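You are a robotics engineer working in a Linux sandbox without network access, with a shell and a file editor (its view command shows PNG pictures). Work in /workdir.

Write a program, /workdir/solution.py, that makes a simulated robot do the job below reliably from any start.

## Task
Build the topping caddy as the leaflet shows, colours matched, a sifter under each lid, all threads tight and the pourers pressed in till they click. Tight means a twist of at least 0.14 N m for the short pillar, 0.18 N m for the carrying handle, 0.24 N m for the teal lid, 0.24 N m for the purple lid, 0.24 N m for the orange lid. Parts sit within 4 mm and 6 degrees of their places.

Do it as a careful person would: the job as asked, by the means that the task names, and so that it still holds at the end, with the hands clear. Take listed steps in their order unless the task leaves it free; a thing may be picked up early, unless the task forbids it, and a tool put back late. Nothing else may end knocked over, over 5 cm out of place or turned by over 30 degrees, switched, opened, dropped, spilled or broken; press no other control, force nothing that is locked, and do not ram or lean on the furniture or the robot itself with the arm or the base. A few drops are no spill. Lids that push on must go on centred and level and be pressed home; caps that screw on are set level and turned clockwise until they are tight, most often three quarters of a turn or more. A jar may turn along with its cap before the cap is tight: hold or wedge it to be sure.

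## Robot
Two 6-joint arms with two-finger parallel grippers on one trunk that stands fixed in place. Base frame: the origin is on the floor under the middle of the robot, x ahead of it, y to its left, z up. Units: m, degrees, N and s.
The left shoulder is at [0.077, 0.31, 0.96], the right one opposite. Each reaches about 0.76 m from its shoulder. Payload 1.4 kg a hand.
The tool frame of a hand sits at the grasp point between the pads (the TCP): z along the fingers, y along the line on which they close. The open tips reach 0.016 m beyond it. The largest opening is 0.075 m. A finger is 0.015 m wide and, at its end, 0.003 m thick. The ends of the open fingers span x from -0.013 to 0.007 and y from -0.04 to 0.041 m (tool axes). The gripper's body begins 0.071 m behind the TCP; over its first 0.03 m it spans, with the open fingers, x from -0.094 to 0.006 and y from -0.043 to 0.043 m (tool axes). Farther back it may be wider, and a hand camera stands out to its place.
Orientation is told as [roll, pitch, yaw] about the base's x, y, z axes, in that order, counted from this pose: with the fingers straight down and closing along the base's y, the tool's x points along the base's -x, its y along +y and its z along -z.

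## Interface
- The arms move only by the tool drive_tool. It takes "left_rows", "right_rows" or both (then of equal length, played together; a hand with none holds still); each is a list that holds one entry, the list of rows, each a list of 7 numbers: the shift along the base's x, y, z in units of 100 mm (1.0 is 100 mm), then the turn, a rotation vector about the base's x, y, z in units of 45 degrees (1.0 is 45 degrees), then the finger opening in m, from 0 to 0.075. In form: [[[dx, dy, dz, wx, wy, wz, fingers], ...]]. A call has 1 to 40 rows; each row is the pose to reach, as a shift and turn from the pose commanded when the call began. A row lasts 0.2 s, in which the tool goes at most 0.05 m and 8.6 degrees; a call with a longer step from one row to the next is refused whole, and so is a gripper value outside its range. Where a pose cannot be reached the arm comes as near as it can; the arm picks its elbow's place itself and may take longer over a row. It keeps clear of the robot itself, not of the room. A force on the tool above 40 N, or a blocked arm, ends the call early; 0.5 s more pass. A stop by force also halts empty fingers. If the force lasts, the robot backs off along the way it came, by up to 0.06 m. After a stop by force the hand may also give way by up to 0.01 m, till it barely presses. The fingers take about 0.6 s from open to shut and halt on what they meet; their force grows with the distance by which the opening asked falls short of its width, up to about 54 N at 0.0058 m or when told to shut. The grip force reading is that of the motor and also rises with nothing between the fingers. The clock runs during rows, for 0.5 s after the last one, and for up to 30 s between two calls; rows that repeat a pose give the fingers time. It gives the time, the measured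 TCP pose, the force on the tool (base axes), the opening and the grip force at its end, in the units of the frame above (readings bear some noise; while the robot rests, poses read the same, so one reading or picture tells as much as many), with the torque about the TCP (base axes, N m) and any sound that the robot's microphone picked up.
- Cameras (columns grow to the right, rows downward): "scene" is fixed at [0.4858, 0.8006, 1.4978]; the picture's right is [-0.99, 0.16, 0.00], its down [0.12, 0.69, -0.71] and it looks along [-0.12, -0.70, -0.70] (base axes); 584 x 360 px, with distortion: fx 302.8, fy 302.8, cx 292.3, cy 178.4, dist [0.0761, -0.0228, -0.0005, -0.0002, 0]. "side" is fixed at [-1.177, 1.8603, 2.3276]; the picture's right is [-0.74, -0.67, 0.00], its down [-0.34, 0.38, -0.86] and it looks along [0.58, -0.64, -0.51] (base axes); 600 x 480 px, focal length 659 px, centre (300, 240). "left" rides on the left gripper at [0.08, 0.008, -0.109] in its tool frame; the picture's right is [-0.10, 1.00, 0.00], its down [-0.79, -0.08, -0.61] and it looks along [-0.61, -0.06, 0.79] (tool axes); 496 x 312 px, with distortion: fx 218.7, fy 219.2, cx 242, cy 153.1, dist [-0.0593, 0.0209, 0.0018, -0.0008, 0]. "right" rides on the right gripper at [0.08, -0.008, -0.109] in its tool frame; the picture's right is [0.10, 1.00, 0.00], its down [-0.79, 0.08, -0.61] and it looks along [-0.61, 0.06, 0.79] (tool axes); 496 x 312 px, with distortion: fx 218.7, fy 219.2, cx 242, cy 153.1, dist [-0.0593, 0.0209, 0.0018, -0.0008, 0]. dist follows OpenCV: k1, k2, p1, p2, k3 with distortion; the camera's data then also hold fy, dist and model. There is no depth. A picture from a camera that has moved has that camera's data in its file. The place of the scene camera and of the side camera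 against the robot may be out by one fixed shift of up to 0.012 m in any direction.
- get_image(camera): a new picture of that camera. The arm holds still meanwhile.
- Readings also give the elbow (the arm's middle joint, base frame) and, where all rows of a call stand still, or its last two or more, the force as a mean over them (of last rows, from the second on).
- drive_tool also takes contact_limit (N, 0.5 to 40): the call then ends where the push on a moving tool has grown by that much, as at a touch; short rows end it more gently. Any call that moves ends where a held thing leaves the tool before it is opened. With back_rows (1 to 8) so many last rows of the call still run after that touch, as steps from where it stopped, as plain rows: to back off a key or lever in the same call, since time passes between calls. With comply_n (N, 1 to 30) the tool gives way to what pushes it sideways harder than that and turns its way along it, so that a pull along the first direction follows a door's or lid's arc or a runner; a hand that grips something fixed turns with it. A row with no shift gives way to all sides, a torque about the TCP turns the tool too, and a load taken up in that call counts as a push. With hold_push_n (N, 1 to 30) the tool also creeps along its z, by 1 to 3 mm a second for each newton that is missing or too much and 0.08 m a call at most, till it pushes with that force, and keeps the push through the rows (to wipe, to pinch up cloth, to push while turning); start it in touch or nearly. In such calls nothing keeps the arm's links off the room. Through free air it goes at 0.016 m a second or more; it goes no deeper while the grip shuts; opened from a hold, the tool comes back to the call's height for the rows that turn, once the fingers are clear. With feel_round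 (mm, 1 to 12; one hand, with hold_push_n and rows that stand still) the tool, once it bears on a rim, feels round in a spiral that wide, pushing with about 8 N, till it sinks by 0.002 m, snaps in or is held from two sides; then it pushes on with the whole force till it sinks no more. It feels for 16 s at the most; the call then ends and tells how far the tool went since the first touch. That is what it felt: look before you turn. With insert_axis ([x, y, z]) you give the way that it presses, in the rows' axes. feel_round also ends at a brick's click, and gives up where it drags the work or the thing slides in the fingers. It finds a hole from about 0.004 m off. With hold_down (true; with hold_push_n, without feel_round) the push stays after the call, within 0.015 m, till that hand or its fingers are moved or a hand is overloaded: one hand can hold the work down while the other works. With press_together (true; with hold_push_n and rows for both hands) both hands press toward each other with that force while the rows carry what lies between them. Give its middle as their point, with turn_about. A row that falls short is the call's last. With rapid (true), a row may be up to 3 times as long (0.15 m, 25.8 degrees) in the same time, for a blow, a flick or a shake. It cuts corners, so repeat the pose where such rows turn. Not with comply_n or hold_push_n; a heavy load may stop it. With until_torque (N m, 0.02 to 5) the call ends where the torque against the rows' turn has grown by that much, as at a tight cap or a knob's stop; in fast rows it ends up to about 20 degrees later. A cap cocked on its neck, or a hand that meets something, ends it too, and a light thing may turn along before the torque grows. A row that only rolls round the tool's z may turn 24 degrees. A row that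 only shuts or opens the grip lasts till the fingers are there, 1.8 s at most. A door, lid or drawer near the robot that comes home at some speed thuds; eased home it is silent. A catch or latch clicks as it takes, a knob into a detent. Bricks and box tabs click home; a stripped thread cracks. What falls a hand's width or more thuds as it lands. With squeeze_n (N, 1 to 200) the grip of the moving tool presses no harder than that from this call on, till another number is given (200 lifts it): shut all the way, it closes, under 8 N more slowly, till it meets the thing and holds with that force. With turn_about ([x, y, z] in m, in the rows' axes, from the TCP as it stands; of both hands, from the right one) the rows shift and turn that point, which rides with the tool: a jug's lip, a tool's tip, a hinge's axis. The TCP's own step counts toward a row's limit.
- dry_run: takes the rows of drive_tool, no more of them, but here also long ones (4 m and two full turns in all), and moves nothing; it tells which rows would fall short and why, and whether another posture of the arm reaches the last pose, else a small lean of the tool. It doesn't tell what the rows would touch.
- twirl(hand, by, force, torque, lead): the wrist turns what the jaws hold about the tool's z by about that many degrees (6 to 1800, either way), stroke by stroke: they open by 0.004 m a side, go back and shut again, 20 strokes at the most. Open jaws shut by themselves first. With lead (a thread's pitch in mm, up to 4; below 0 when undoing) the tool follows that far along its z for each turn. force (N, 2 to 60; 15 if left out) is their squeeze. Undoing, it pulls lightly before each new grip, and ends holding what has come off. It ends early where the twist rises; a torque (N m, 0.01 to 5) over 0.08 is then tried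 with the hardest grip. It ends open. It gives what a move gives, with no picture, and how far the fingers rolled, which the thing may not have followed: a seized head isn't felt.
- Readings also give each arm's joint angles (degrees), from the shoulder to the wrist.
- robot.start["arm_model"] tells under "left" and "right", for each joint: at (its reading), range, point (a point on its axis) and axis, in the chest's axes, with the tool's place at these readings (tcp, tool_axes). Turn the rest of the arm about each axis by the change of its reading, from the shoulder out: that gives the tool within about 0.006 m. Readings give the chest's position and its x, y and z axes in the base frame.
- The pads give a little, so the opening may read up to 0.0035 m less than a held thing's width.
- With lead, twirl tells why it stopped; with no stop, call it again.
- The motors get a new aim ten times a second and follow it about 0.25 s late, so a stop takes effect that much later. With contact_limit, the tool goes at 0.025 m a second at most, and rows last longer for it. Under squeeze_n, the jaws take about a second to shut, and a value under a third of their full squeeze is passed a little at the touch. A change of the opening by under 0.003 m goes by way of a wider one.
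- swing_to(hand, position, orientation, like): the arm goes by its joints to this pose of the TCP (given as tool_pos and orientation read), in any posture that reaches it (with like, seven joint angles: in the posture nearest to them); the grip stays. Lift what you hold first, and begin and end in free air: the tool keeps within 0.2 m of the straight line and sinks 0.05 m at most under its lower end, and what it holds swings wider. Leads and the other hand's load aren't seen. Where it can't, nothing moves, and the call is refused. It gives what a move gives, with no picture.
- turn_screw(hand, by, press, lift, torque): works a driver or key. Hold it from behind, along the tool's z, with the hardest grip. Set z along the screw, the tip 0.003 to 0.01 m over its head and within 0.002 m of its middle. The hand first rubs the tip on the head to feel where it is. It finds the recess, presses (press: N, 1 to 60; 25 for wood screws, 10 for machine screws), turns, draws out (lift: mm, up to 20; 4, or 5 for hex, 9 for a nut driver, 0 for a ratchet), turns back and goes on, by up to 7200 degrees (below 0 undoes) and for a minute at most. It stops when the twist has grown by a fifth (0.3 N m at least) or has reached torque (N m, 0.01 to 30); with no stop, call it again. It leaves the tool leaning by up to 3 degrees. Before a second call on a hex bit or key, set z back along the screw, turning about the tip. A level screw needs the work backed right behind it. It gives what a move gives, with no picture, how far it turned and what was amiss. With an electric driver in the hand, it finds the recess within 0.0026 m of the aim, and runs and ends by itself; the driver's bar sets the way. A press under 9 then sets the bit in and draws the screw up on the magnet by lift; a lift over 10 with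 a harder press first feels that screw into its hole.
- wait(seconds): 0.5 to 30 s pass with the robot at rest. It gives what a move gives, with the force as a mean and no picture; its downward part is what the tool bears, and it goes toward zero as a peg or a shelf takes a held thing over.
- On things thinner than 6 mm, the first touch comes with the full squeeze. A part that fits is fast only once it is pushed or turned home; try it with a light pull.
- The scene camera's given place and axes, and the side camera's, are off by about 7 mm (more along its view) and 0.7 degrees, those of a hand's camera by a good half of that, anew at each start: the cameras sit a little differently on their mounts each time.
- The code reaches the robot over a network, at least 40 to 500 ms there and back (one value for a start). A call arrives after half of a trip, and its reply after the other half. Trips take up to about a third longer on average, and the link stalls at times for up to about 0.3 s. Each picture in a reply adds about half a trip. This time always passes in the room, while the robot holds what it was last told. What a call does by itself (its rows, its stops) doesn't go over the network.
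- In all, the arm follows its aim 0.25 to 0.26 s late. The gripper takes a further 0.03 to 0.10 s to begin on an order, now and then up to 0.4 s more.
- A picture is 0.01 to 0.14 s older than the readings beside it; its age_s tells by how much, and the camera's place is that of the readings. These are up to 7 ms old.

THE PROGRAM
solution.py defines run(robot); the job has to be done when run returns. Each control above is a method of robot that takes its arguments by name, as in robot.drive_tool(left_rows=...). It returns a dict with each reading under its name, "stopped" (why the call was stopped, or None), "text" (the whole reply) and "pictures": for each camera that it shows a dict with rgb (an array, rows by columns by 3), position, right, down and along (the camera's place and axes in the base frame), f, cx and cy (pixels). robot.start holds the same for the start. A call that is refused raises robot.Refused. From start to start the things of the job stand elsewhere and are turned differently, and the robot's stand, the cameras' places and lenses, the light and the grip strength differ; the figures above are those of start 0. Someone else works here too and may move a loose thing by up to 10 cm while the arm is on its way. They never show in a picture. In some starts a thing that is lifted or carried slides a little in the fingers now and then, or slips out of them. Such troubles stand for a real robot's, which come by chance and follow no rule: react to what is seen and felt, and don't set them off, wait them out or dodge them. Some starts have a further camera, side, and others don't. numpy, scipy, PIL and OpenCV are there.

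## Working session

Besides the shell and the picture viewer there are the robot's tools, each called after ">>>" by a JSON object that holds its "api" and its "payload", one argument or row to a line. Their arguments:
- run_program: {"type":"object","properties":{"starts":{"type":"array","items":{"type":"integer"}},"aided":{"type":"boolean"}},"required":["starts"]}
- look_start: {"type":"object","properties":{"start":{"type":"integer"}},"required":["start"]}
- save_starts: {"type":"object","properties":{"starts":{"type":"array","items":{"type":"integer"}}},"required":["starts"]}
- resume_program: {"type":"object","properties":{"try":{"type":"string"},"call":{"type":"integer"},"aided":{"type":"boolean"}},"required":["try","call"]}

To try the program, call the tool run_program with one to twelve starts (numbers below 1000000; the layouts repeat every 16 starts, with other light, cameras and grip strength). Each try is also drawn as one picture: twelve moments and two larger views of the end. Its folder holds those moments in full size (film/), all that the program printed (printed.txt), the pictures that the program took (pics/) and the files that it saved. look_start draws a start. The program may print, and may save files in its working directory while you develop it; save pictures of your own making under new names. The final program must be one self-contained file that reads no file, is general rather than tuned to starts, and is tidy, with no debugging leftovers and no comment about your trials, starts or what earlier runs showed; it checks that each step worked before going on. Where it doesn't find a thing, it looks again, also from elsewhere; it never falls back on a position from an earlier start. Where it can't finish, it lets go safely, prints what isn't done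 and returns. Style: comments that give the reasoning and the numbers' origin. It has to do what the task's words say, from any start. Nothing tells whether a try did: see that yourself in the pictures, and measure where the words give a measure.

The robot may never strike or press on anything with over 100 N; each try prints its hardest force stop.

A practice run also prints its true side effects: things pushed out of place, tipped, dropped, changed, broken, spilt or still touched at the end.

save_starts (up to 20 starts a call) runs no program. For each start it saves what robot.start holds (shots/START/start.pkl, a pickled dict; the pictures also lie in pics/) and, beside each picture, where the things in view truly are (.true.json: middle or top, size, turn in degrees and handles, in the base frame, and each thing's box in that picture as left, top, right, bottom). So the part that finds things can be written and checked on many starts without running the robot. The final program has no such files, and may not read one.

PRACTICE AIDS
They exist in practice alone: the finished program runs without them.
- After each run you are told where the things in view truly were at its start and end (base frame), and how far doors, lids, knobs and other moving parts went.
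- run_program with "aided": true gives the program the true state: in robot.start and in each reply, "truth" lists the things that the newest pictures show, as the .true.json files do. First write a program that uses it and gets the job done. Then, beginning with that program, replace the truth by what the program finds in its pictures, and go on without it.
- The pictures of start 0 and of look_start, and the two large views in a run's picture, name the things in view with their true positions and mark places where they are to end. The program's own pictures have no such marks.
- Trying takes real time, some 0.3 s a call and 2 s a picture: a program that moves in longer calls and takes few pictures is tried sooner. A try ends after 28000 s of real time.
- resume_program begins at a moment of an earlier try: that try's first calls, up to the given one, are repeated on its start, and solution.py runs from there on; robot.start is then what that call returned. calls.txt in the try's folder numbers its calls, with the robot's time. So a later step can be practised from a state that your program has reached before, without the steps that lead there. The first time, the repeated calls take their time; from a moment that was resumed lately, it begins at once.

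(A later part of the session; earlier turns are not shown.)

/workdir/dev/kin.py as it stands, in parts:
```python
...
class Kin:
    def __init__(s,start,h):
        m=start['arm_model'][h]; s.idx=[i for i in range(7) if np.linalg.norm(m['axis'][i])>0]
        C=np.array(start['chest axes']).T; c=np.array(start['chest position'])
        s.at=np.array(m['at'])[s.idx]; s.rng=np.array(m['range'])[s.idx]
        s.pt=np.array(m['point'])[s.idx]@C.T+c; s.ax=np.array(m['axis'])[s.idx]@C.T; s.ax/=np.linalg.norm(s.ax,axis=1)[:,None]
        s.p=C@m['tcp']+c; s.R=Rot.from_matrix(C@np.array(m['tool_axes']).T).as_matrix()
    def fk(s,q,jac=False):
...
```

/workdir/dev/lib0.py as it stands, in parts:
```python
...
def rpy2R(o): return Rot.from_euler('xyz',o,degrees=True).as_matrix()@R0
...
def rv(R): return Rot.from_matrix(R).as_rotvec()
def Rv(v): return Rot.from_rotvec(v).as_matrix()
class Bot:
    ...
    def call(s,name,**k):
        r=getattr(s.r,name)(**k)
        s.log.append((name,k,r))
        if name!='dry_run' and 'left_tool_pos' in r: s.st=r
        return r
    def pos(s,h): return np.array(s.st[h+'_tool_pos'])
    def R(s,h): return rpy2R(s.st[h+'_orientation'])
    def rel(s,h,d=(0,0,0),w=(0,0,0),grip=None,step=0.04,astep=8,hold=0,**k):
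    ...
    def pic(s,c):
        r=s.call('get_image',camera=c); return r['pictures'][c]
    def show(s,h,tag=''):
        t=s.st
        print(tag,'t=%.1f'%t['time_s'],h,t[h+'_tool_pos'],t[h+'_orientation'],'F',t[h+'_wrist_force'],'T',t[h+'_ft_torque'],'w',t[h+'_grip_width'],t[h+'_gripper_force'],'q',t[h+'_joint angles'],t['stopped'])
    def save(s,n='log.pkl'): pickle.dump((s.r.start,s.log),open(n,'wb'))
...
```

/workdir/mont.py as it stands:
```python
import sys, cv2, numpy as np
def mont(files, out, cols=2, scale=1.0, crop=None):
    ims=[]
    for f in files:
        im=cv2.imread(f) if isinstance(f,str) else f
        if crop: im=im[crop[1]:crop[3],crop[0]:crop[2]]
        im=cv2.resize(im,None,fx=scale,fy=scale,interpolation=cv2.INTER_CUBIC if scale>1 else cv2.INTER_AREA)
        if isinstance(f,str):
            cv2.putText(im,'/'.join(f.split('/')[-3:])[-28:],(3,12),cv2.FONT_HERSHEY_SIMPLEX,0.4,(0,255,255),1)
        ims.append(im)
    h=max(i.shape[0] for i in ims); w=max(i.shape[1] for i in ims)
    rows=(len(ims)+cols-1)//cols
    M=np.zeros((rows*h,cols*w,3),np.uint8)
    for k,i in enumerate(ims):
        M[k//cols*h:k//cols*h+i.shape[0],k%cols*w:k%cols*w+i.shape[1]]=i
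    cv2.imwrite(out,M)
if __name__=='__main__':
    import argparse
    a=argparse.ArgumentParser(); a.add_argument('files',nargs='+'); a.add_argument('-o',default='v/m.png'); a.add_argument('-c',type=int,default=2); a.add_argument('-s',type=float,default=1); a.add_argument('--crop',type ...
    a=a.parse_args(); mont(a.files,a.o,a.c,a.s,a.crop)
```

View /workdir/v/a.png

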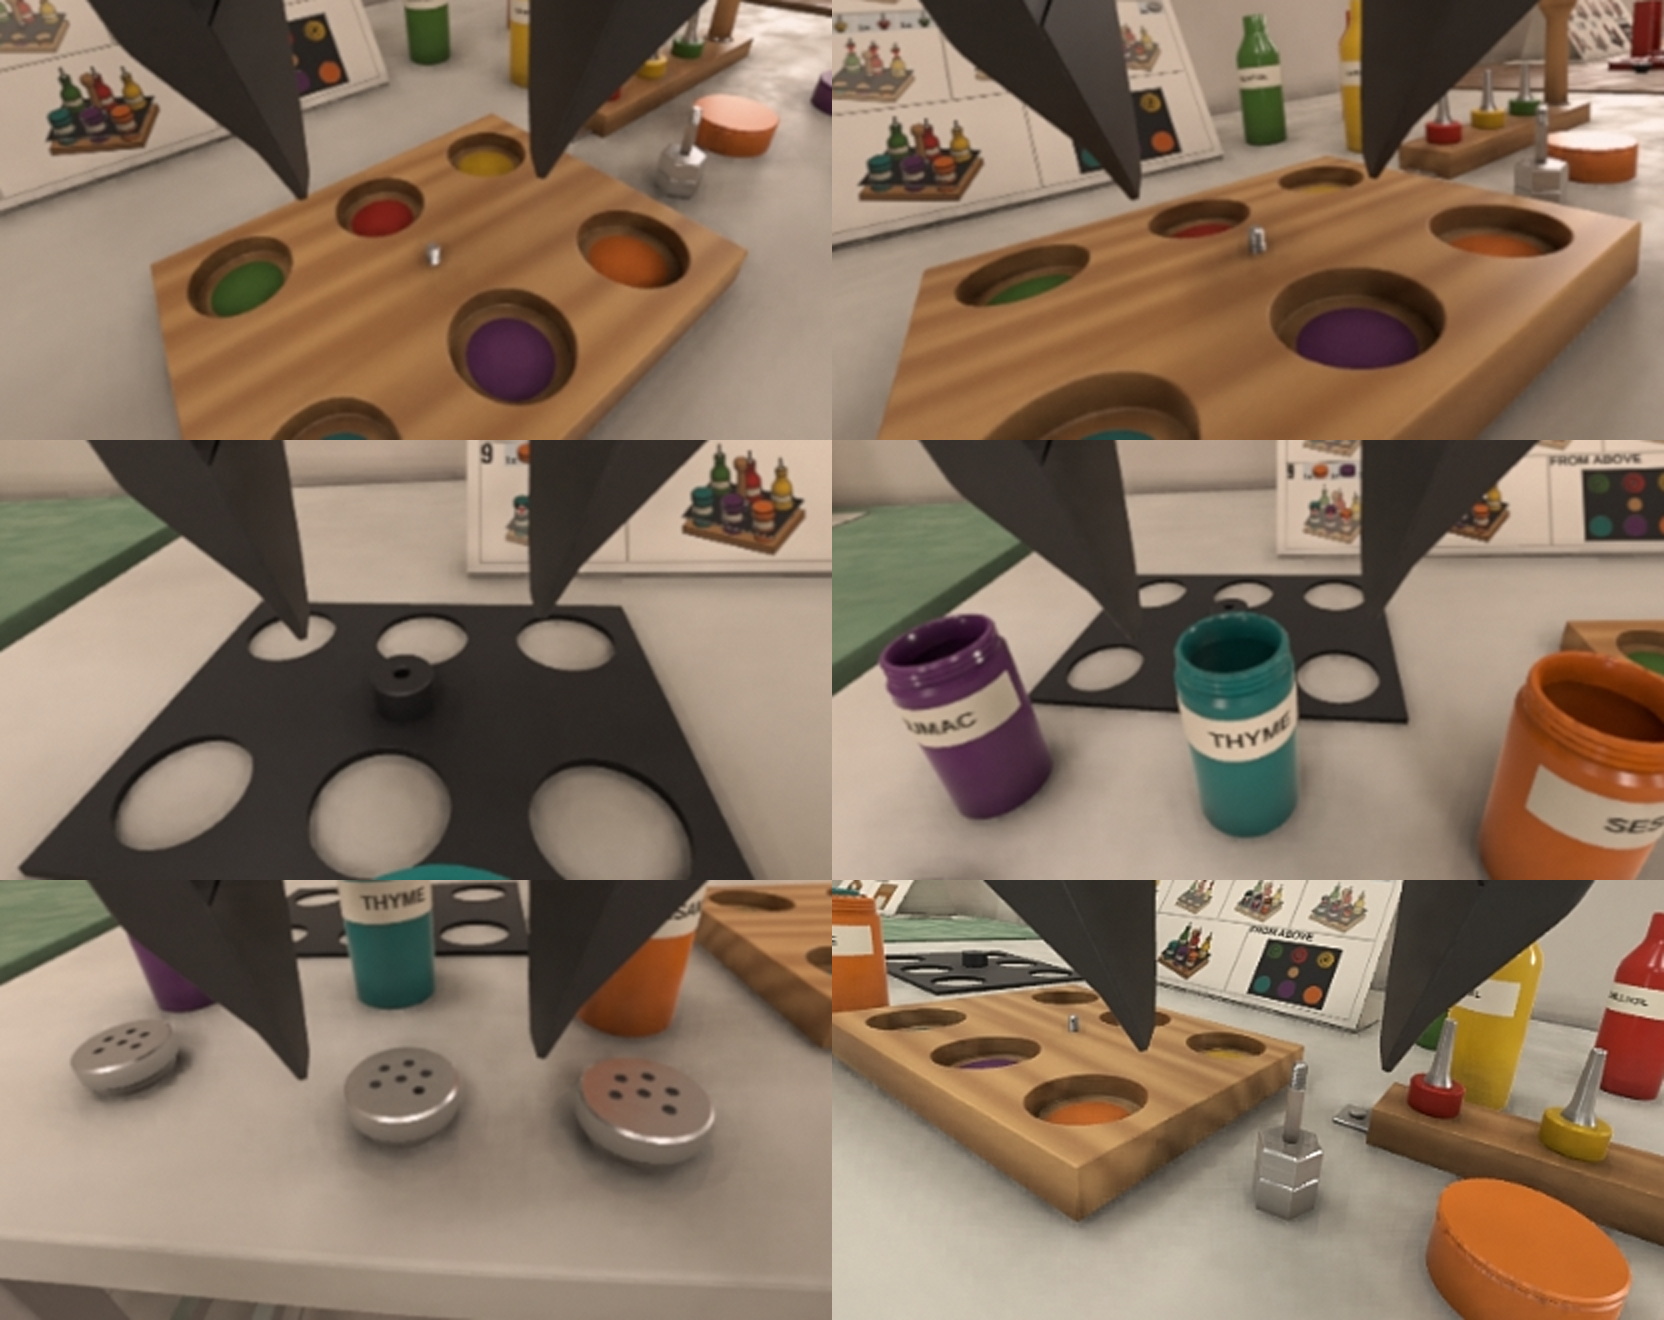

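View /workdir/v/b.png

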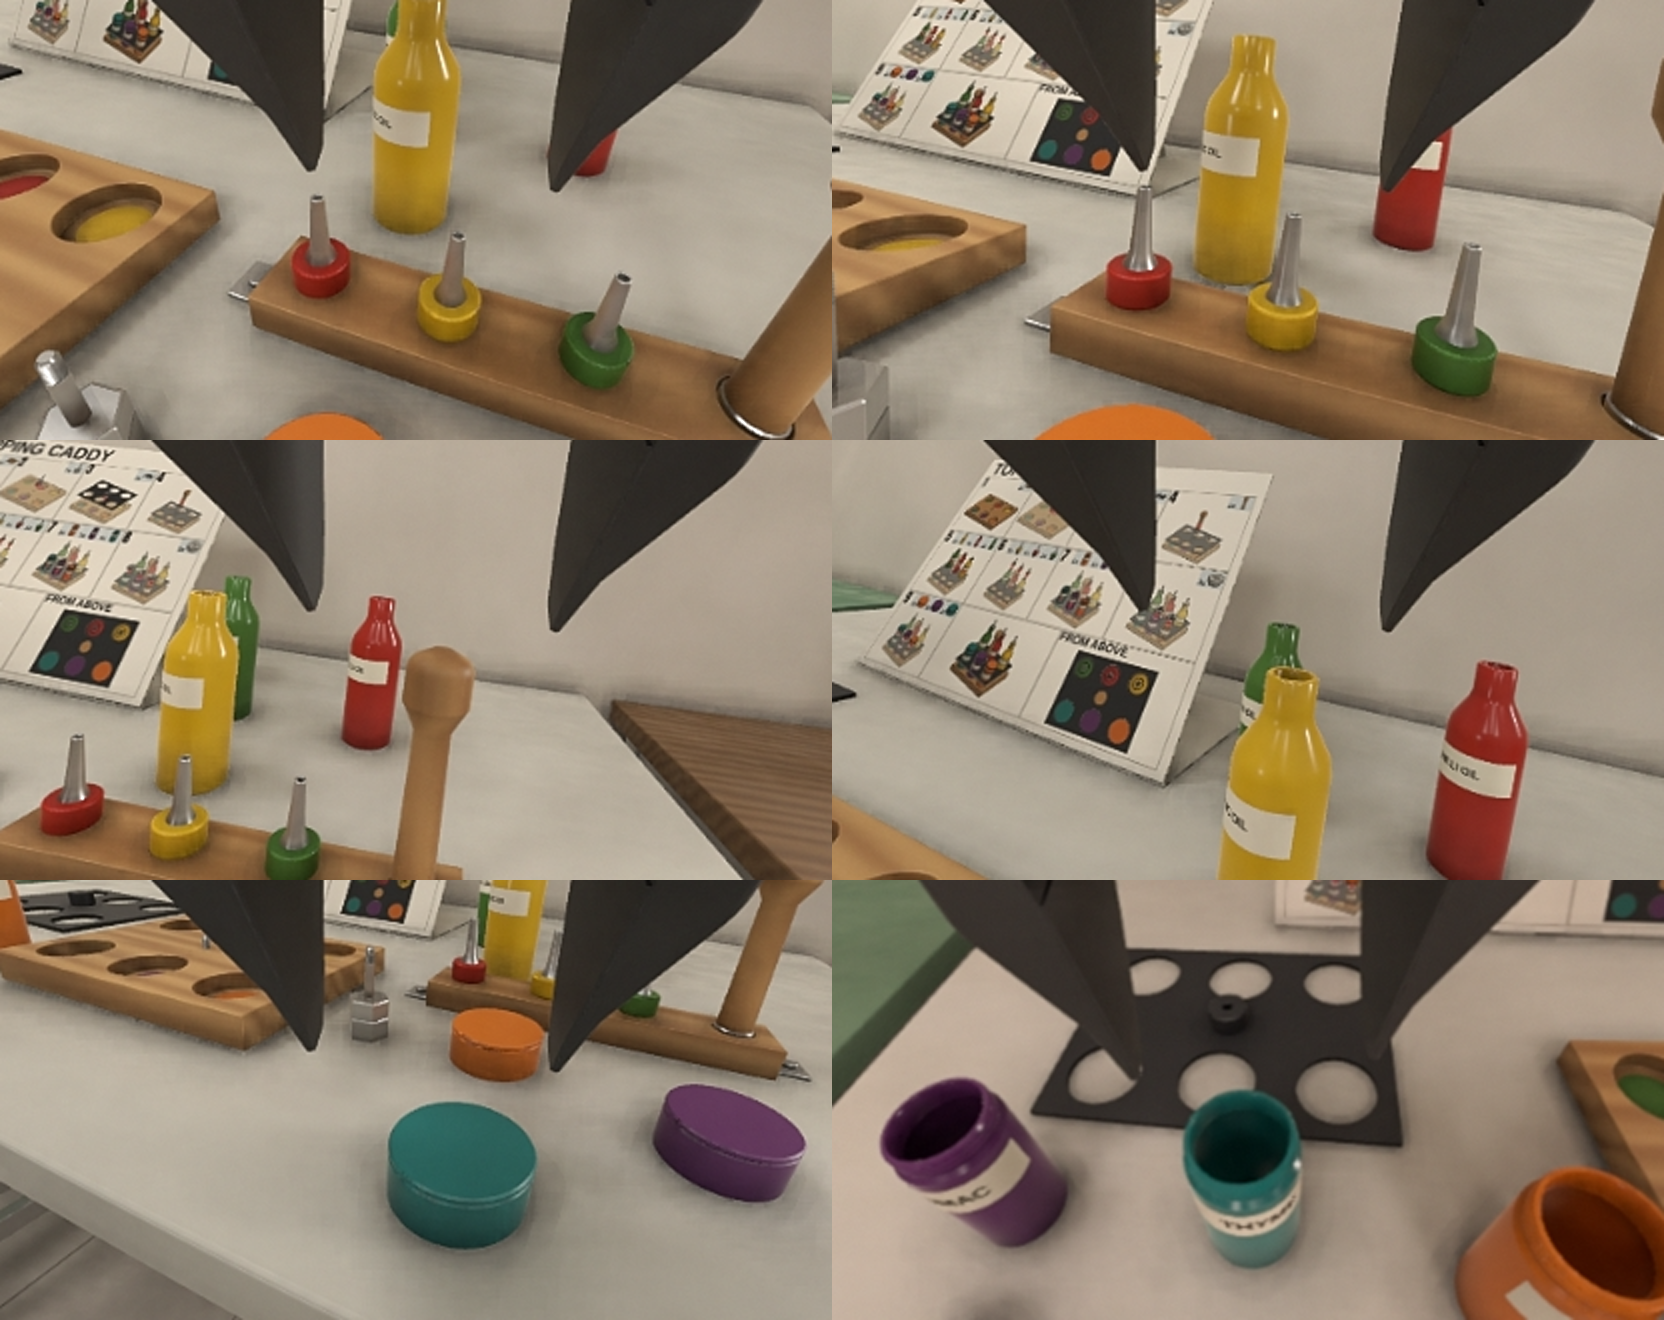

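```bash
cd /workdir; cat > dev/v0.py <<'E'
# geometry measuring tools (development only)
import numpy as np, cv2, pickle
from scipy.ndimage import map_coordinates
from scipy.optimize import least_squares
from lib0 import *
class Cam:
    def __init__(s,pic):
        s.img=pic['rgb'].astype(np.float32); s.p=np.array(pic['position'],float)
        s.R=Rot.from_matrix(np.array([pic['right'],pic['down'],pic['along']]).T).as_matrix()
        s.K=np.array([[pic['f'],0,pic['cx']],[0,pic.get('fy',pic['f']),pic['cy']],[0,0,1.]]); s.d=np.array(pic.get('dist',[0]*5),float)
        s.R0,s.p0=s.R.copy(),s.p.copy()
    def proj(s,P,R=None,p=None):
        R=s.R if R is None else R; p=s.p if p is None else p
        Q=(np.atleast_2d(P)-p)@R; x=Q[:,0]/Q[:,2]; y=Q[:,1]/Q[:,2]; r=np.minimum(x*x+y*y,4); k1,k2,p1,p2,k3=s.d
        g=1+r*(k1+r*(k2+r*k3))
        return np.c_[s.K[0,0]*(x*g+2*p1*x*y+p2*(r+2*x*x))+s.K[0,2], s.K[1,1]*(y*g+p1*(r+2*y*y)+2*p2*x*y)+s.K[1,2]]
    def ray(s,uv):
        n=cv2.undistortPointsIter(np.array(uv,float).reshape(-1,1,2),s.K,s.d,None,None,(3,30,1e-9)).reshape(-1,2)
        return np.c_[n,np.ones(len(n))]@s.R.T
    def plane(s,uv,z):
        d=s.ray(uv); return s.p+d*((z-s.p[2])/d[:,2])[:,None]
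    def sample(s,uv): 
        return np.stack([map_coordinates(s.img[...,c],[uv[...,1],uv[...,0]],order=1,mode='nearest') for c in range(3)],-1)
def load(run):
    st,log=pickle.load(open(f'/workdir/runs/{run}/log.pkl','rb'))
    out={}; last=st
    for i,(n,k,r) in enumerate(log):
        if 'left_tool_pos' in r: last=r
        if n=='get_image':
            c=Cam(r['pictures'][k['camera']]); c.name=k['camera']; c.st=last; c.truth=r.get('truth'); out[i+1]=c
    return st,out
def edges(cam,P,T,L):
    uv=cam.proj(P); t=cam.proj(P+T*1e-4)-uv; t/=np.linalg.norm(t,axis=1)[:,None]+1e-12; n=np.c_[t[:,1],-t[:,0]]
    ss=np.arange(-L-1,L+1.01,0.25)
    I=sum(cam.sample(uv[:,None]+n[:,None]*ss[None,:,None]+t[:,None]*a) for a in(-1,0,1))/3
    G=np.linalg.norm(I[:,8:]-I[:,:-8],axis=2); s2=ss[4:-4]
    k=np.argmax(G*np.exp(-0.5*(s2/L)**2),1); 
    for _ in range(3):
        k=np.clip(k,1,len(s2)-2); i=np.arange(len(k)); k=k+np.argmax(np.c_[G[i,k-1],G[i,k],G[i,k+1]],1)-1
    ok=(k>0)&(k<len(s2)-1); k=np.clip(k,1,len(s2)-2)
    a,b,c=G[i,k-1],G[i,k],G[i,k+1]; off=s2[k]+0.25*np.clip(0.5*(a-c)/(a-2*b+c-1e-9),-1,1)
    H,W=cam.img.shape[:2]
    ok&=(b>10)&(uv[:,0]>3)&(uv[:,0]<W-4)&(uv[:,1]>3)&(uv[:,1]<H-4)&((P-cam.p)@cam.R[:,2]>0.03)
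    return uv+n*off[:,None],n,ok
def circ(c,r,n=36):
    a=np.arange(n)*2*np.pi/n; u=np.c_[np.cos(a),np.sin(a),0*a]; return np.array(c)+r*u,np.c_[-u[:,1],u[:,0],0*a]
def seg(a,b,n=20):
    a,b=np.array(a,float),np.array(b,float); t=(np.arange(n)+.5)/n; return a+t[:,None]*(b-a),np.tile((b-a)/np.linalg.norm(b-a),(n,1))
def draw(cam,pts,scale=3,crop=None,flip=True):
    im=cv2.resize(cam.img[...,::-1].astype(np.uint8),None,fx=scale,fy=scale,interpolation=cv2.INTER_CUBIC)
    for uv,col in pts:
        for q in uv:
            if np.abs(q).max()<2000: cv2.circle(im,tuple((((q+.5)*scale-.5)*16).astype(int).tolist()),16,col,-1,cv2.LINE_AA,4)
    if crop: im=im[crop[1]*scale:crop[3]*scale,crop[0]*scale:crop[2]*scale]
    return cv2.rotate(im,cv2.ROTATE_180) if flip else im
E
cat > dev/g1.py <<'E'
from v0 import *
import sys; sys.path.insert(0,'/workdir')
from mont import mont
st,C=load('003_start0')
print(list(C))
Rb=Rv([0,0,np.radians(-89)]); pb=np.array([0.478,0.062,0.74])
def model(g):
    px,py,r,rd,h,hd=g; L=[]
    for i in(-1,0,1):
        for j in(-1,1): L.append(circ((i*px,j*py,h),r)); 
    for i in(-1,0,1):
        for j in(-1,1): L.append(circ((i*px,j*py,hd),rd)); 
    c=[(.116,.088),(-.116,.088),(-.116,-.088),(.116,-.088)]
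    for z in(h,0):
        for k in range(4): L.append(seg((*c[k],z),(*c[(k+1)%4],z)))
    return np.vstack([l[0] for l in L])@Rb.T+pb,np.vstack([l[1] for l in L])@Rb.T
if __name__=='__main__':
    P,T=model([.078,.05,.025,.018,.024,.012])
    mont([draw(C[k],[(C[k].proj(P),(0,255,0))],2) for k in (3,8,13,82,84,87)],'../v/a.png',2,0.8)
E
cd dev; python3 g1.py
```

```text
[3, 5, 7, 9, 11, 13, 15, 19, 21, 25, 27, 31, 33, 37, 40, 42, 46, 48, 52, 54, 57, 61, 63, 67, 69, 71]Traceback (most recent call last):
  File "/workdir/dev/g1.py", line 19, in <module>
    mont([draw(C[k],[(C[k].proj(P),(0,255,0))],2) for k in (3,8,13,82,84,87)],'../v/a.png',2,0.8)
               ~^^^
KeyError: 8
```

View /workdir/v/a.png

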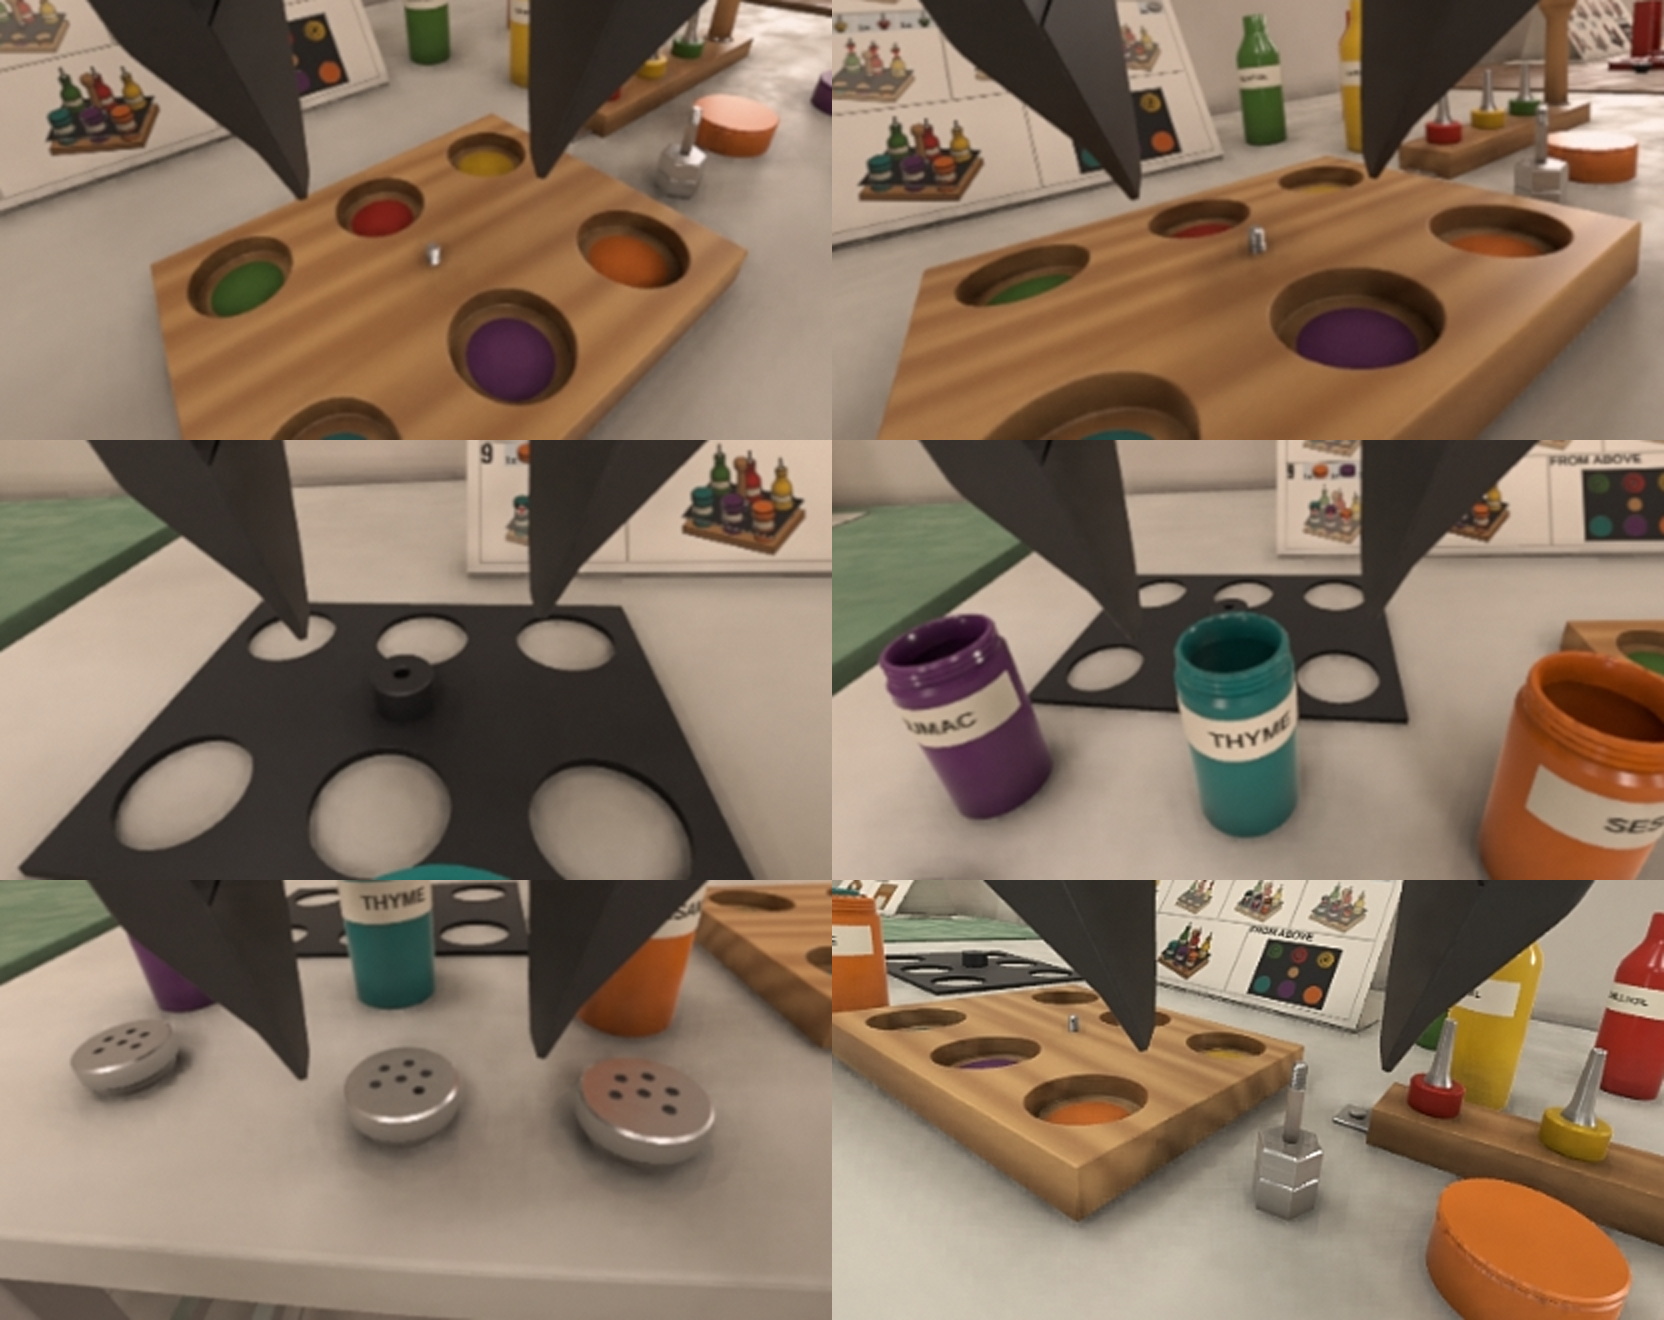

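```bash
cd /workdir/dev; sed -i 's/(3,8,13,82,84,87)/(3,7,11,67,69,71)/' g1.py; rm ../v/*.png; python3 g1.py
```

```text
[3, 5, 7, 9, 11, 13, 15, 19, 21, 25, 27, 31, 33, 37, 40, 42, 46, 48, 52, 54, 57, 61, 63, 67, 69, 71]
```

View /workdir/v/a.png

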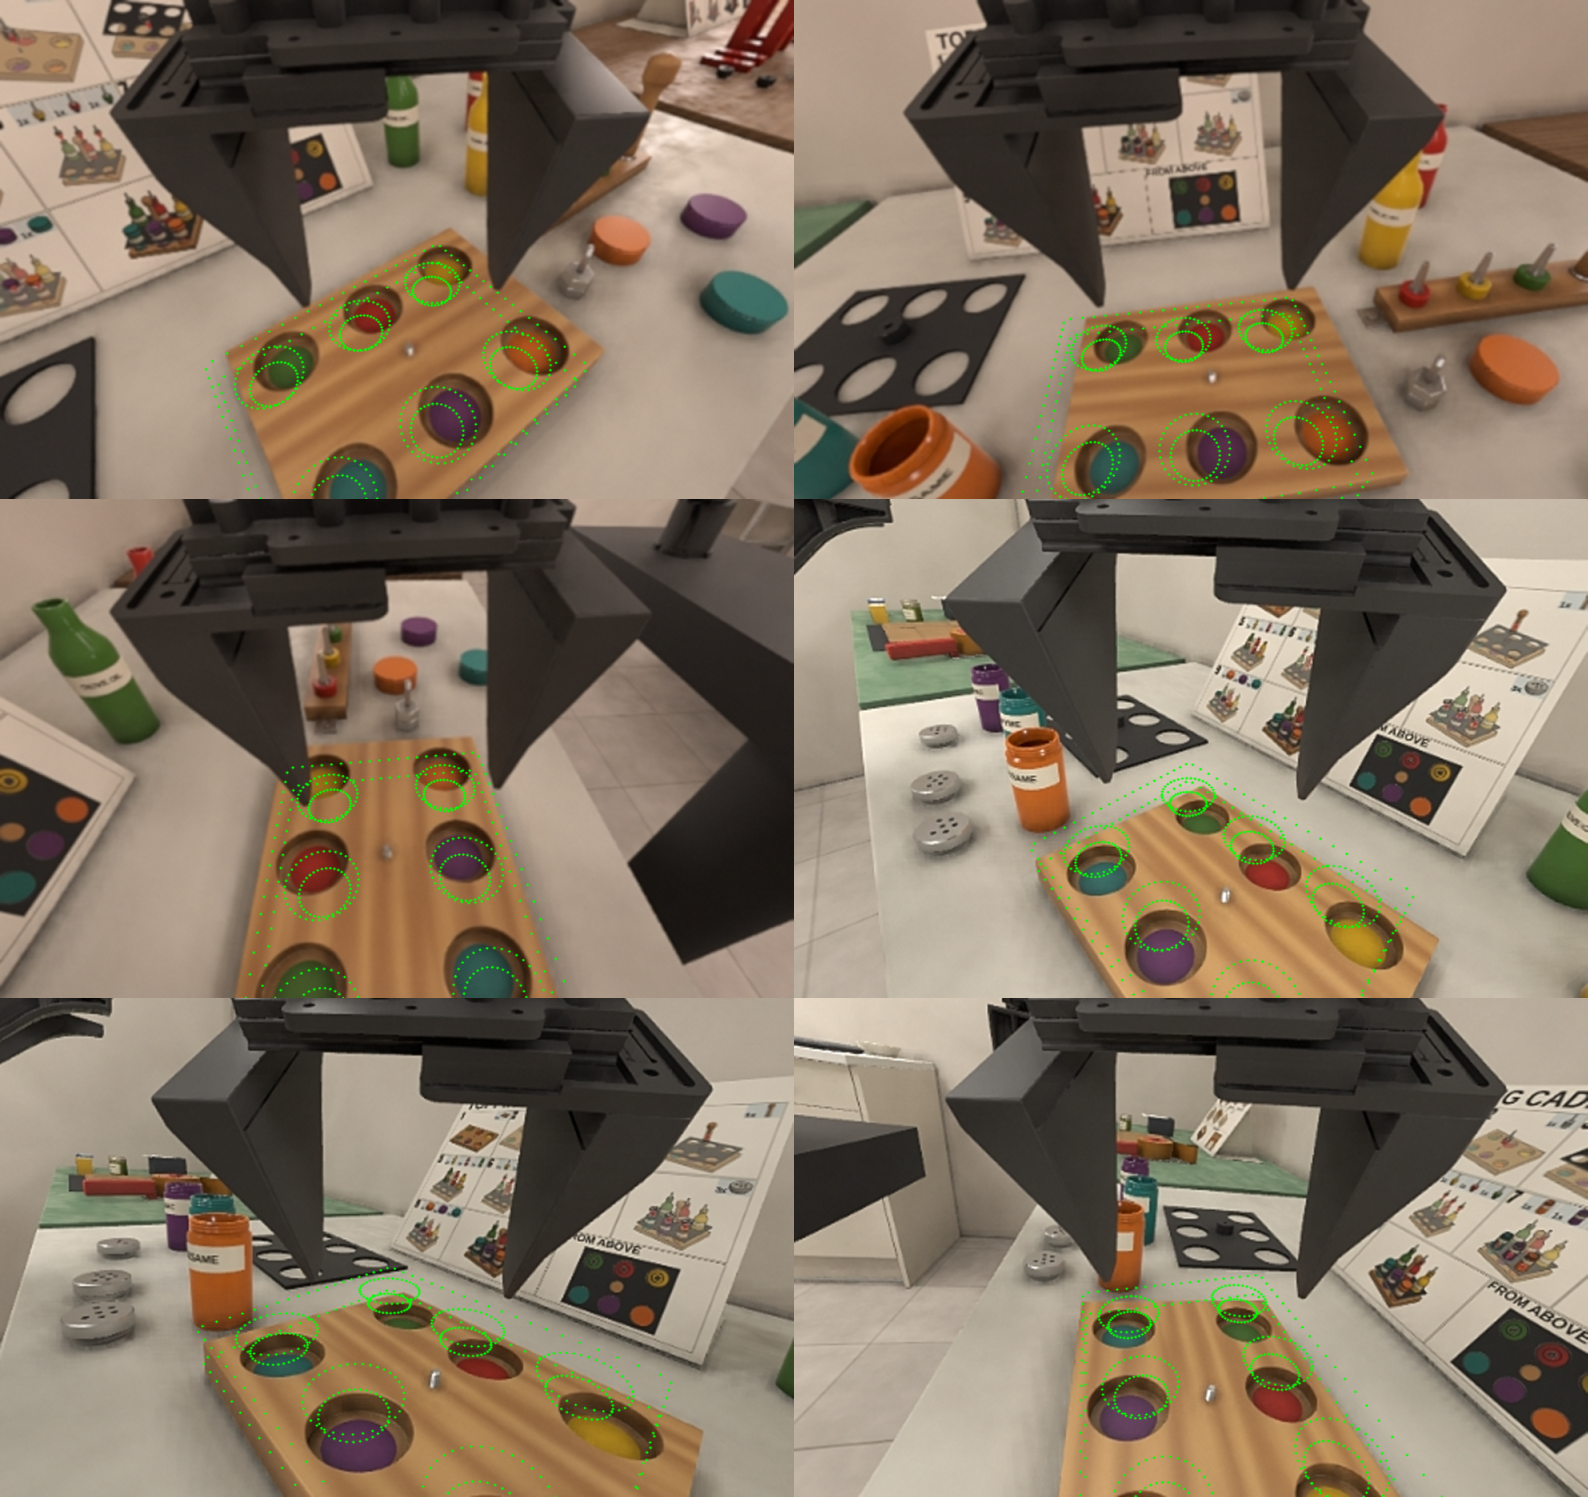

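```bash
cd /workdir/dev; cat > g2.py <<'E'
from v0 import *
import sys; sys.path.insert(0,'/workdir')
from mont import mont
from scipy.optimize import minimize
st,C=load('003_start0')
mask={}
for h in('left','right'):
    A=np.array([c.img.max(2) for c in C.values() if c.name==h]); m=(np.percentile(A,75,axis=0)<105).astype(np.uint8)
    mask[h]=cv2.dilate(m,np.ones((9,9)))>0
Rb=Rv([0,0,np.radians(-89)]); pb=np.array([0.478,0.062,0.74])
def model(g,cp):
    px,py,r,rd,h,hd=g; L=[]; c0=(cp-pb)@Rb; V=[]
    for i in(-1,0,1):
        for j in(-1,1): 
            L.append(circ((i*px,j*py,h),r)); V.append(np.ones(36,bool))
            P,T=circ((i*px,j*py,hd),rd); X=P+(c0-P)*((h-hd)/(c0[2]-hd)); L.append((P,T)); V.append(np.hypot(X[:,0]-i*px,X[:,1]-j*py)<r-.003)
    c=[(.116,.088),(-.116,.088),(-.116,-.088),(.116,-.088)]; N=[(0,1),(-1,0),(0,-1),(1,0)]
    for k in range(4):
        f=(c0[:2]-c[k])@N[k]
        L.append(seg((*c[k],h),(*c[(k+1)%4],h),30)); V.append(np.full(30,f<-0.003 or f>0.08))
        L.append(seg((*c[k],0),(*c[(k+1)%4],0),30)); V.append(np.full(30,f>0.02))
    return np.vstack([l[0] for l in L])@Rb.T+pb,np.vstack([l[1] for l in L])@Rb.T,np.hstack(V)
def free(c,uv):
    u=np.clip(np.round(uv).astype(int),0,[495,311]); return ~mask[c.name][u[:,1],u[:,0]]&(uv>2).all(1)&(uv<[493,309]).all(1)
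def pose(c,x):
    t=np.array(c.st[c.name+'_tool_pos']); Q=Rv(x[3:]); return Q@c.R0,Q@(c.p0-t)+t+x[:3]
ks=[3,5,7,9,11,13,15,40,42,67,69,71]
g=np.array([.075,.052,.0245,.018,.024,.012]); X={}
for k in ks:
    c=C[k]; P,T,V=model(g,c.p); im=cv2.GaussianBlur(c.img,(0,0),1.5); gx=cv2.Sobel(im,5,1,0); gy=cv2.Sobel(im,5,0,1)
    P,T=P[V],T[V]; uv=c.proj(P); t=c.proj(P+T*1e-4)-uv; t/=np.linalg.norm(t,axis=1)[:,None]
    def sc(x):
        uv=c.proj(P,*pose(c,x)); f=free(c,uv); u=np.round(uv[f]).astype(int)
        return np.minimum(np.linalg.norm(gx[u[:,1],u[:,0]]*t[f,1:]-gy[u[:,1],u[:,0]]*t[f,:1],axis=1),70).sum()/(f.sum()+30)
    rng=np.random.default_rng(0); mu=np.zeros(6); sg=np.r_[[.007]*3,[.045]*3]
    for it in range(8):
        S=mu+sg*rng.normal(size=(1500 if it==0 else 400,6)); s=np.array([sc(x) for x in S]); mu=S[s.argmax()]; sg*=.62
    X[k]=mu
for L in(5,4,3,2,2,1.5):
    D={}
    for k in ks:
        c=C[k]; c.R,c.p=pose(c,X[k]); P,T,V=model(g,c.p); q,n,ok=edges(c,P,T,L); D[k]=(q,n,ok&V&free(c,q))
    def res(z):
        return np.hstack([((C[k].proj(model(z[:6],C[k].p)[0],*pose(C[k],z[6+6*i:12+6*i]))-D[k][0])*D[k][1]).sum(1)[D[k][2]] for i,k in enumerate(ks)])
    r=least_squares(res,np.r_[g,np.hstack([X[k] for k in ks])],loss='cauchy',f_scale=L/5,x_scale=.001,max_nfev=8)
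    g=r.x[:6]; X={k:r.x[6+6*i:12+6*i] for i,k in enumerate(ks)}; print(L,(g*1e3).round(2),np.median(np.abs(r.fun)))
for k in ks:
    c=C[k]; c.R,c.p=pose(c,X[k]); Rt=rpy2R(c.st[c.name+'_orientation'])
    print(k,c.name,(X[k][:3]*1e3).round(1),np.degrees(X[k][3:]).round(2),'tool',(X[k][:3]@Rt*1e3).round(1),np.degrees(X[k][3:]@Rt).round(2),c.st[c.name+'_joint angles'])
pickle.dump((X,mask),open('g2.pkl','wb'))
mont([draw(C[k],[(C[k].proj(model(g,C[k].p)[0][D[k][2]]),(0,255,0))],2,(0,0,496,200)) for k in (5,13,15,40,69,71)],'../v/a.png',2,0.8)
E
time python3 g2.py
```

```text
5 [77.34 52.15 24.69 17.79 23.2  12.03] 0.39198602407836863
4 [78.18 52.2  24.88 17.81 21.46 10.26] 0.13875614662839691
3 [78.17 52.14 24.88 17.78 20.91  9.68] 0.12131281405000968
2 [78.17 52.14 24.88 17.79 20.85  9.57] 0.12032372467977567
2 [78.17 52.14 24.88 17.79 20.83  9.55] 0.12135347462487162
1.5 [78.17 52.14 24.88 17.79 20.84  9.54] 0.119077095987067
3 left [ 1.3  5.5 -6.2] [3.67 1.18 0.76] tool [2.6 5.5 5.8] [-2.68  2.86 -0.31] [30.6, 41.3, 0.0, 64.1, 64.7, 90.1, 0.6]
5 left [ 1.7  5.6 -9.5] [3.54 1.34 1.26] tool [5.  5.7 8.2] [-2.71  2.93 -0.16] [30.7, 31.5, 0.0, 93.5, 30.9, 90.5, 0.8]
7 left [ 3.6  6.6 -7.1] [4.05 1.06 0.95] tool [-1.5  6.6  7.8] [-4.16  1.07  0.18] [34.5, 33.1, 0.0, 70.9, 62.8, 98.6, 33.2]
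9 left [-1.   4.  -9.2] [3.23 1.6  1.03] tool [7.5 1.1 6.6] [-0.65  3.6  -0.81] [26.8, 31.6, 0.0, 92.2, 34.6, 76.9, -30.6]
11 left [-1.6  6.4 -5.7] [3.29 1.43 0.71] tool [ 7.3 -1.5  4.5] [ 1.27  3.29 -0.96] [29.3, 47.0, 0.0, 57.3, 71.0, 81.2, -60.1]
13 left [ 3.   8.5 -7.5] [4.17 1.51 0.55] tool [-6.7  3.9  8.7] [-4.06 -1.87  0.16] [30.4, 53.8, 0.0, 45.2, 78.2, 99.5, 74.9]
15 left [  3.    4.4 -13.3] [3.11 1.68 1.67] tool [9.1 5.2 9.8] [-2.48  3.02  0.14] [31.3, 25.4, 0.0, 122.0, -12.1, 91.3, 0.8]
40 right [ 2.5  9.9 -4.7] [ 0.77 -4.69  3.33] tool [-5.5  7.9  5.8] [ 0.67 -4.57 -3.5 ] [28.1, 40.5, 0.0, 82.1, 47.2, 90.6, 3.1]
42 right [2.8 9.3 4.7] [-0.08 -4.97  2.47] tool [-8.   7.2 -0.2] [ 0.37 -4.49 -3.25] [28.6, 24.6, 0.0, 121.7, -0.7, 92.3, 3.3]
67 right [-1.8 14.2 -1.1] [ 1.31 -4.59  3.07] tool [-6.9 12.   3.8] [ 0.75 -4.35 -3.57] [42.0, 42.5, 0.0, 64.7, 52.2, 90.5, 1.7]
69 right [-1.8 13.   3.6] [ 0.83 -4.88  2.45] tool [-7.8 11.1  0.9] [ 0.68 -4.27 -3.44] [42.0, 36.3, 0.0, 92.8, 16.9, 90.9, 1.9]
71 right [-2.2 14.  -0.4] [ 1.12 -5.24  2.93] tool [-11.1   6.8   5.7] [ 2.85 -2.85 -4.59] [36.5, 40.5, 0.0, 72.6, 44.9, 76.5, -31.2]
real	0m20.354s
user	0m22.808s
sys	0m0.111s
```

View /workdir/v/a.png

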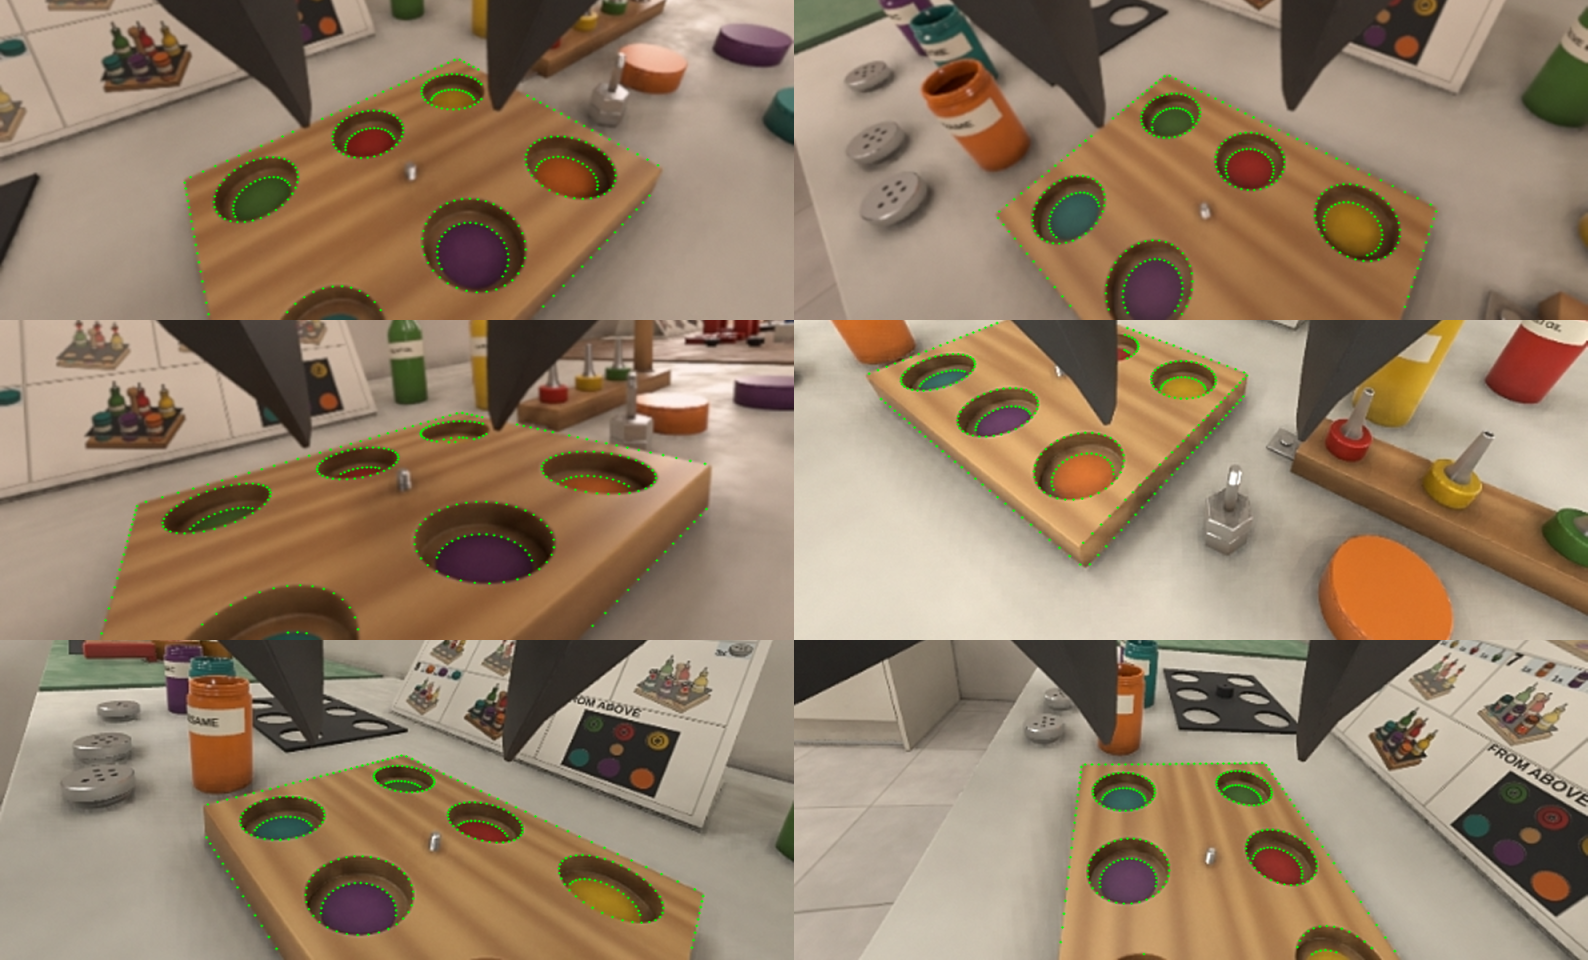

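```bash
cd /workdir/dev; cat > g3.py <<'E'
from v0 import *
from kin import Kin
st,C=load('003_start0'); X,_=pickle.load(open('g2.pkl','rb'))
for h in('left','right'):
    K=Kin(st,h); A=[];y=[]
    for k in X:
        c=C[k]
        if c.name!=h: continue
        q=np.array(c.st[h+'_joint angles'])[K.idx]; p,R,J=K.fk(q,True)
        print(k,((p-c.st[h+'_tool_pos'])*1e3).round(1),np.degrees(rv(R@rpy2R(c.st[h+'_orientation']).T)).round(2), ((c.p0-c.st[h+'_tool_pos'])@rpy2R(c.st[h+'_orientation'])*1e3).round(1))
        M=np.zeros((6,6)); M[:3,:3]=R; M[3:,3:]=R
        B=np.eye(6); d=p-[.478,.062,.76]; B[:3,3:]=-np.array([[0,-d[2],d[1]],[d[2],0,-d[0]],[-d[1],d[0],0]])
        A.append(np.c_[J,M,B]); y.append(X[k])
    A=np.vstack(A); y=np.hstack(y); w=np.tile(1/np.r_[[.0004]*3,[.002]*3],len(y)//6)
    s=np.r_[[.04]*6,[.003]*3,[.006]*3,[.0005,.0005,.001,1e-5,1e-5,.005]]
    x=np.linalg.lstsq(np.r_[A*w[:,None],np.diag(1/s)],np.r_[y*w,0*s],rcond=None)[0]
    print(h,np.degrees(x[:6]).round(2),(x[6:9]*1e3).round(1),np.degrees(x[9:12]).round(2),x[12:].round(4))
    r=(y-A@x).reshape(-1,6); print(np.c_[r[:,:3]*1e3,np.degrees(r[:,3:])].round(2))
E
python3 g3.py
```

```text
3 [ 0.2 -0.2  0.3] [-0.06 -0.09  0.03] [  79.1    8.  -109.6]
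5 [0.2 0.2 0.2] [-0.05  0.02  0.07] [  79.1    8.2 -109.2]
7 [-0.  -0.1  0.1] [-0.09 -0.01 -0.08] [  79.2    7.9 -109.6]
9 [-0.1 -0.1 -0.1] [-0.01  0.02  0.02] [  79.2    8.5 -109.5]
11 [-0.2  0.2  0.5] [-0.07 -0.01 -0.01] [  79.8    8.6 -110.2]
13 [-0.3  0.4  0. ] [ 0.03  0.04 -0.01] [  79.3    7.2 -109.4]
15 [0.2 0.2 0.1] [-0.07  0.02 -0.02] [  79.2    8.2 -108.8]
left [-0.05  2.15 -2.06  3.19  2.36  0.27] [-2.1 -2.  -1.3] [-0.29 -0.34  0.01] [ 0.0023 -0.0013 -0.0017  0.      0.     -0.0013]
[[ 0.36  0.06  0.64 -0.04 -0.04  0.07]
 [ 0.05  0.5  -1.09  0.05  0.   -0.03]
 [ 0.06  0.77 -0.45  0.1  -0.    0.11]
 [-0.91 -1.2  -0.38  0.02 -0.03 -0.17]
 [ 0.94 -0.49  1.29 -0.02 -0.03  0.23]
 [ 1.   -0.57  1.52  0.08 -0.05  0.15]
 [ 0.    0.1  -1.8   0.12  0.07 -0.35]]
40 [ 0.1 -0.3  0.1] [-0.07  0.06 -0.04] [  80.    -7.2 -110.2]
42 [0.1 0.5 0.4] [ 0.   -0.07  0.09] [  80.3   -7.4 -109.7]
67 [-0.5  0.5  0.4] [0.03 0.02 0.11] [  80.3   -7.1 -109.8]
69 [-0.5 -0.1 -0.4] [-0.01  0.11  0.07] [  80.2   -7.1 -109.7]
71 [-0.1  0.2 -0.1] [ 0.04  0.02 -0.01] [  79.7   -7.2 -109.5]
right [ 1.52 -2.78  3.73 -5.14  1.57 -1.78] [0.5 4.  9.3] [ 0.05 -0.15 -0.08] [-0.0012 -0.0012  0.0008 -0.     -0.      0.0061]
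[[ 0.02 -0.81 -0.57  0.43  0.04 -0.09]
 [ 1.1  -0.24  2.16 -0.03 -0.07 -0.02]
 [-1.42  0.19 -0.75  0.02  0.08  0.02]
 [-0.04 -0.13 -0.26 -0.29 -0.07 -0.06]
 [-0.45  0.21 -0.45 -0.05 -0.15 -0.01]]
```

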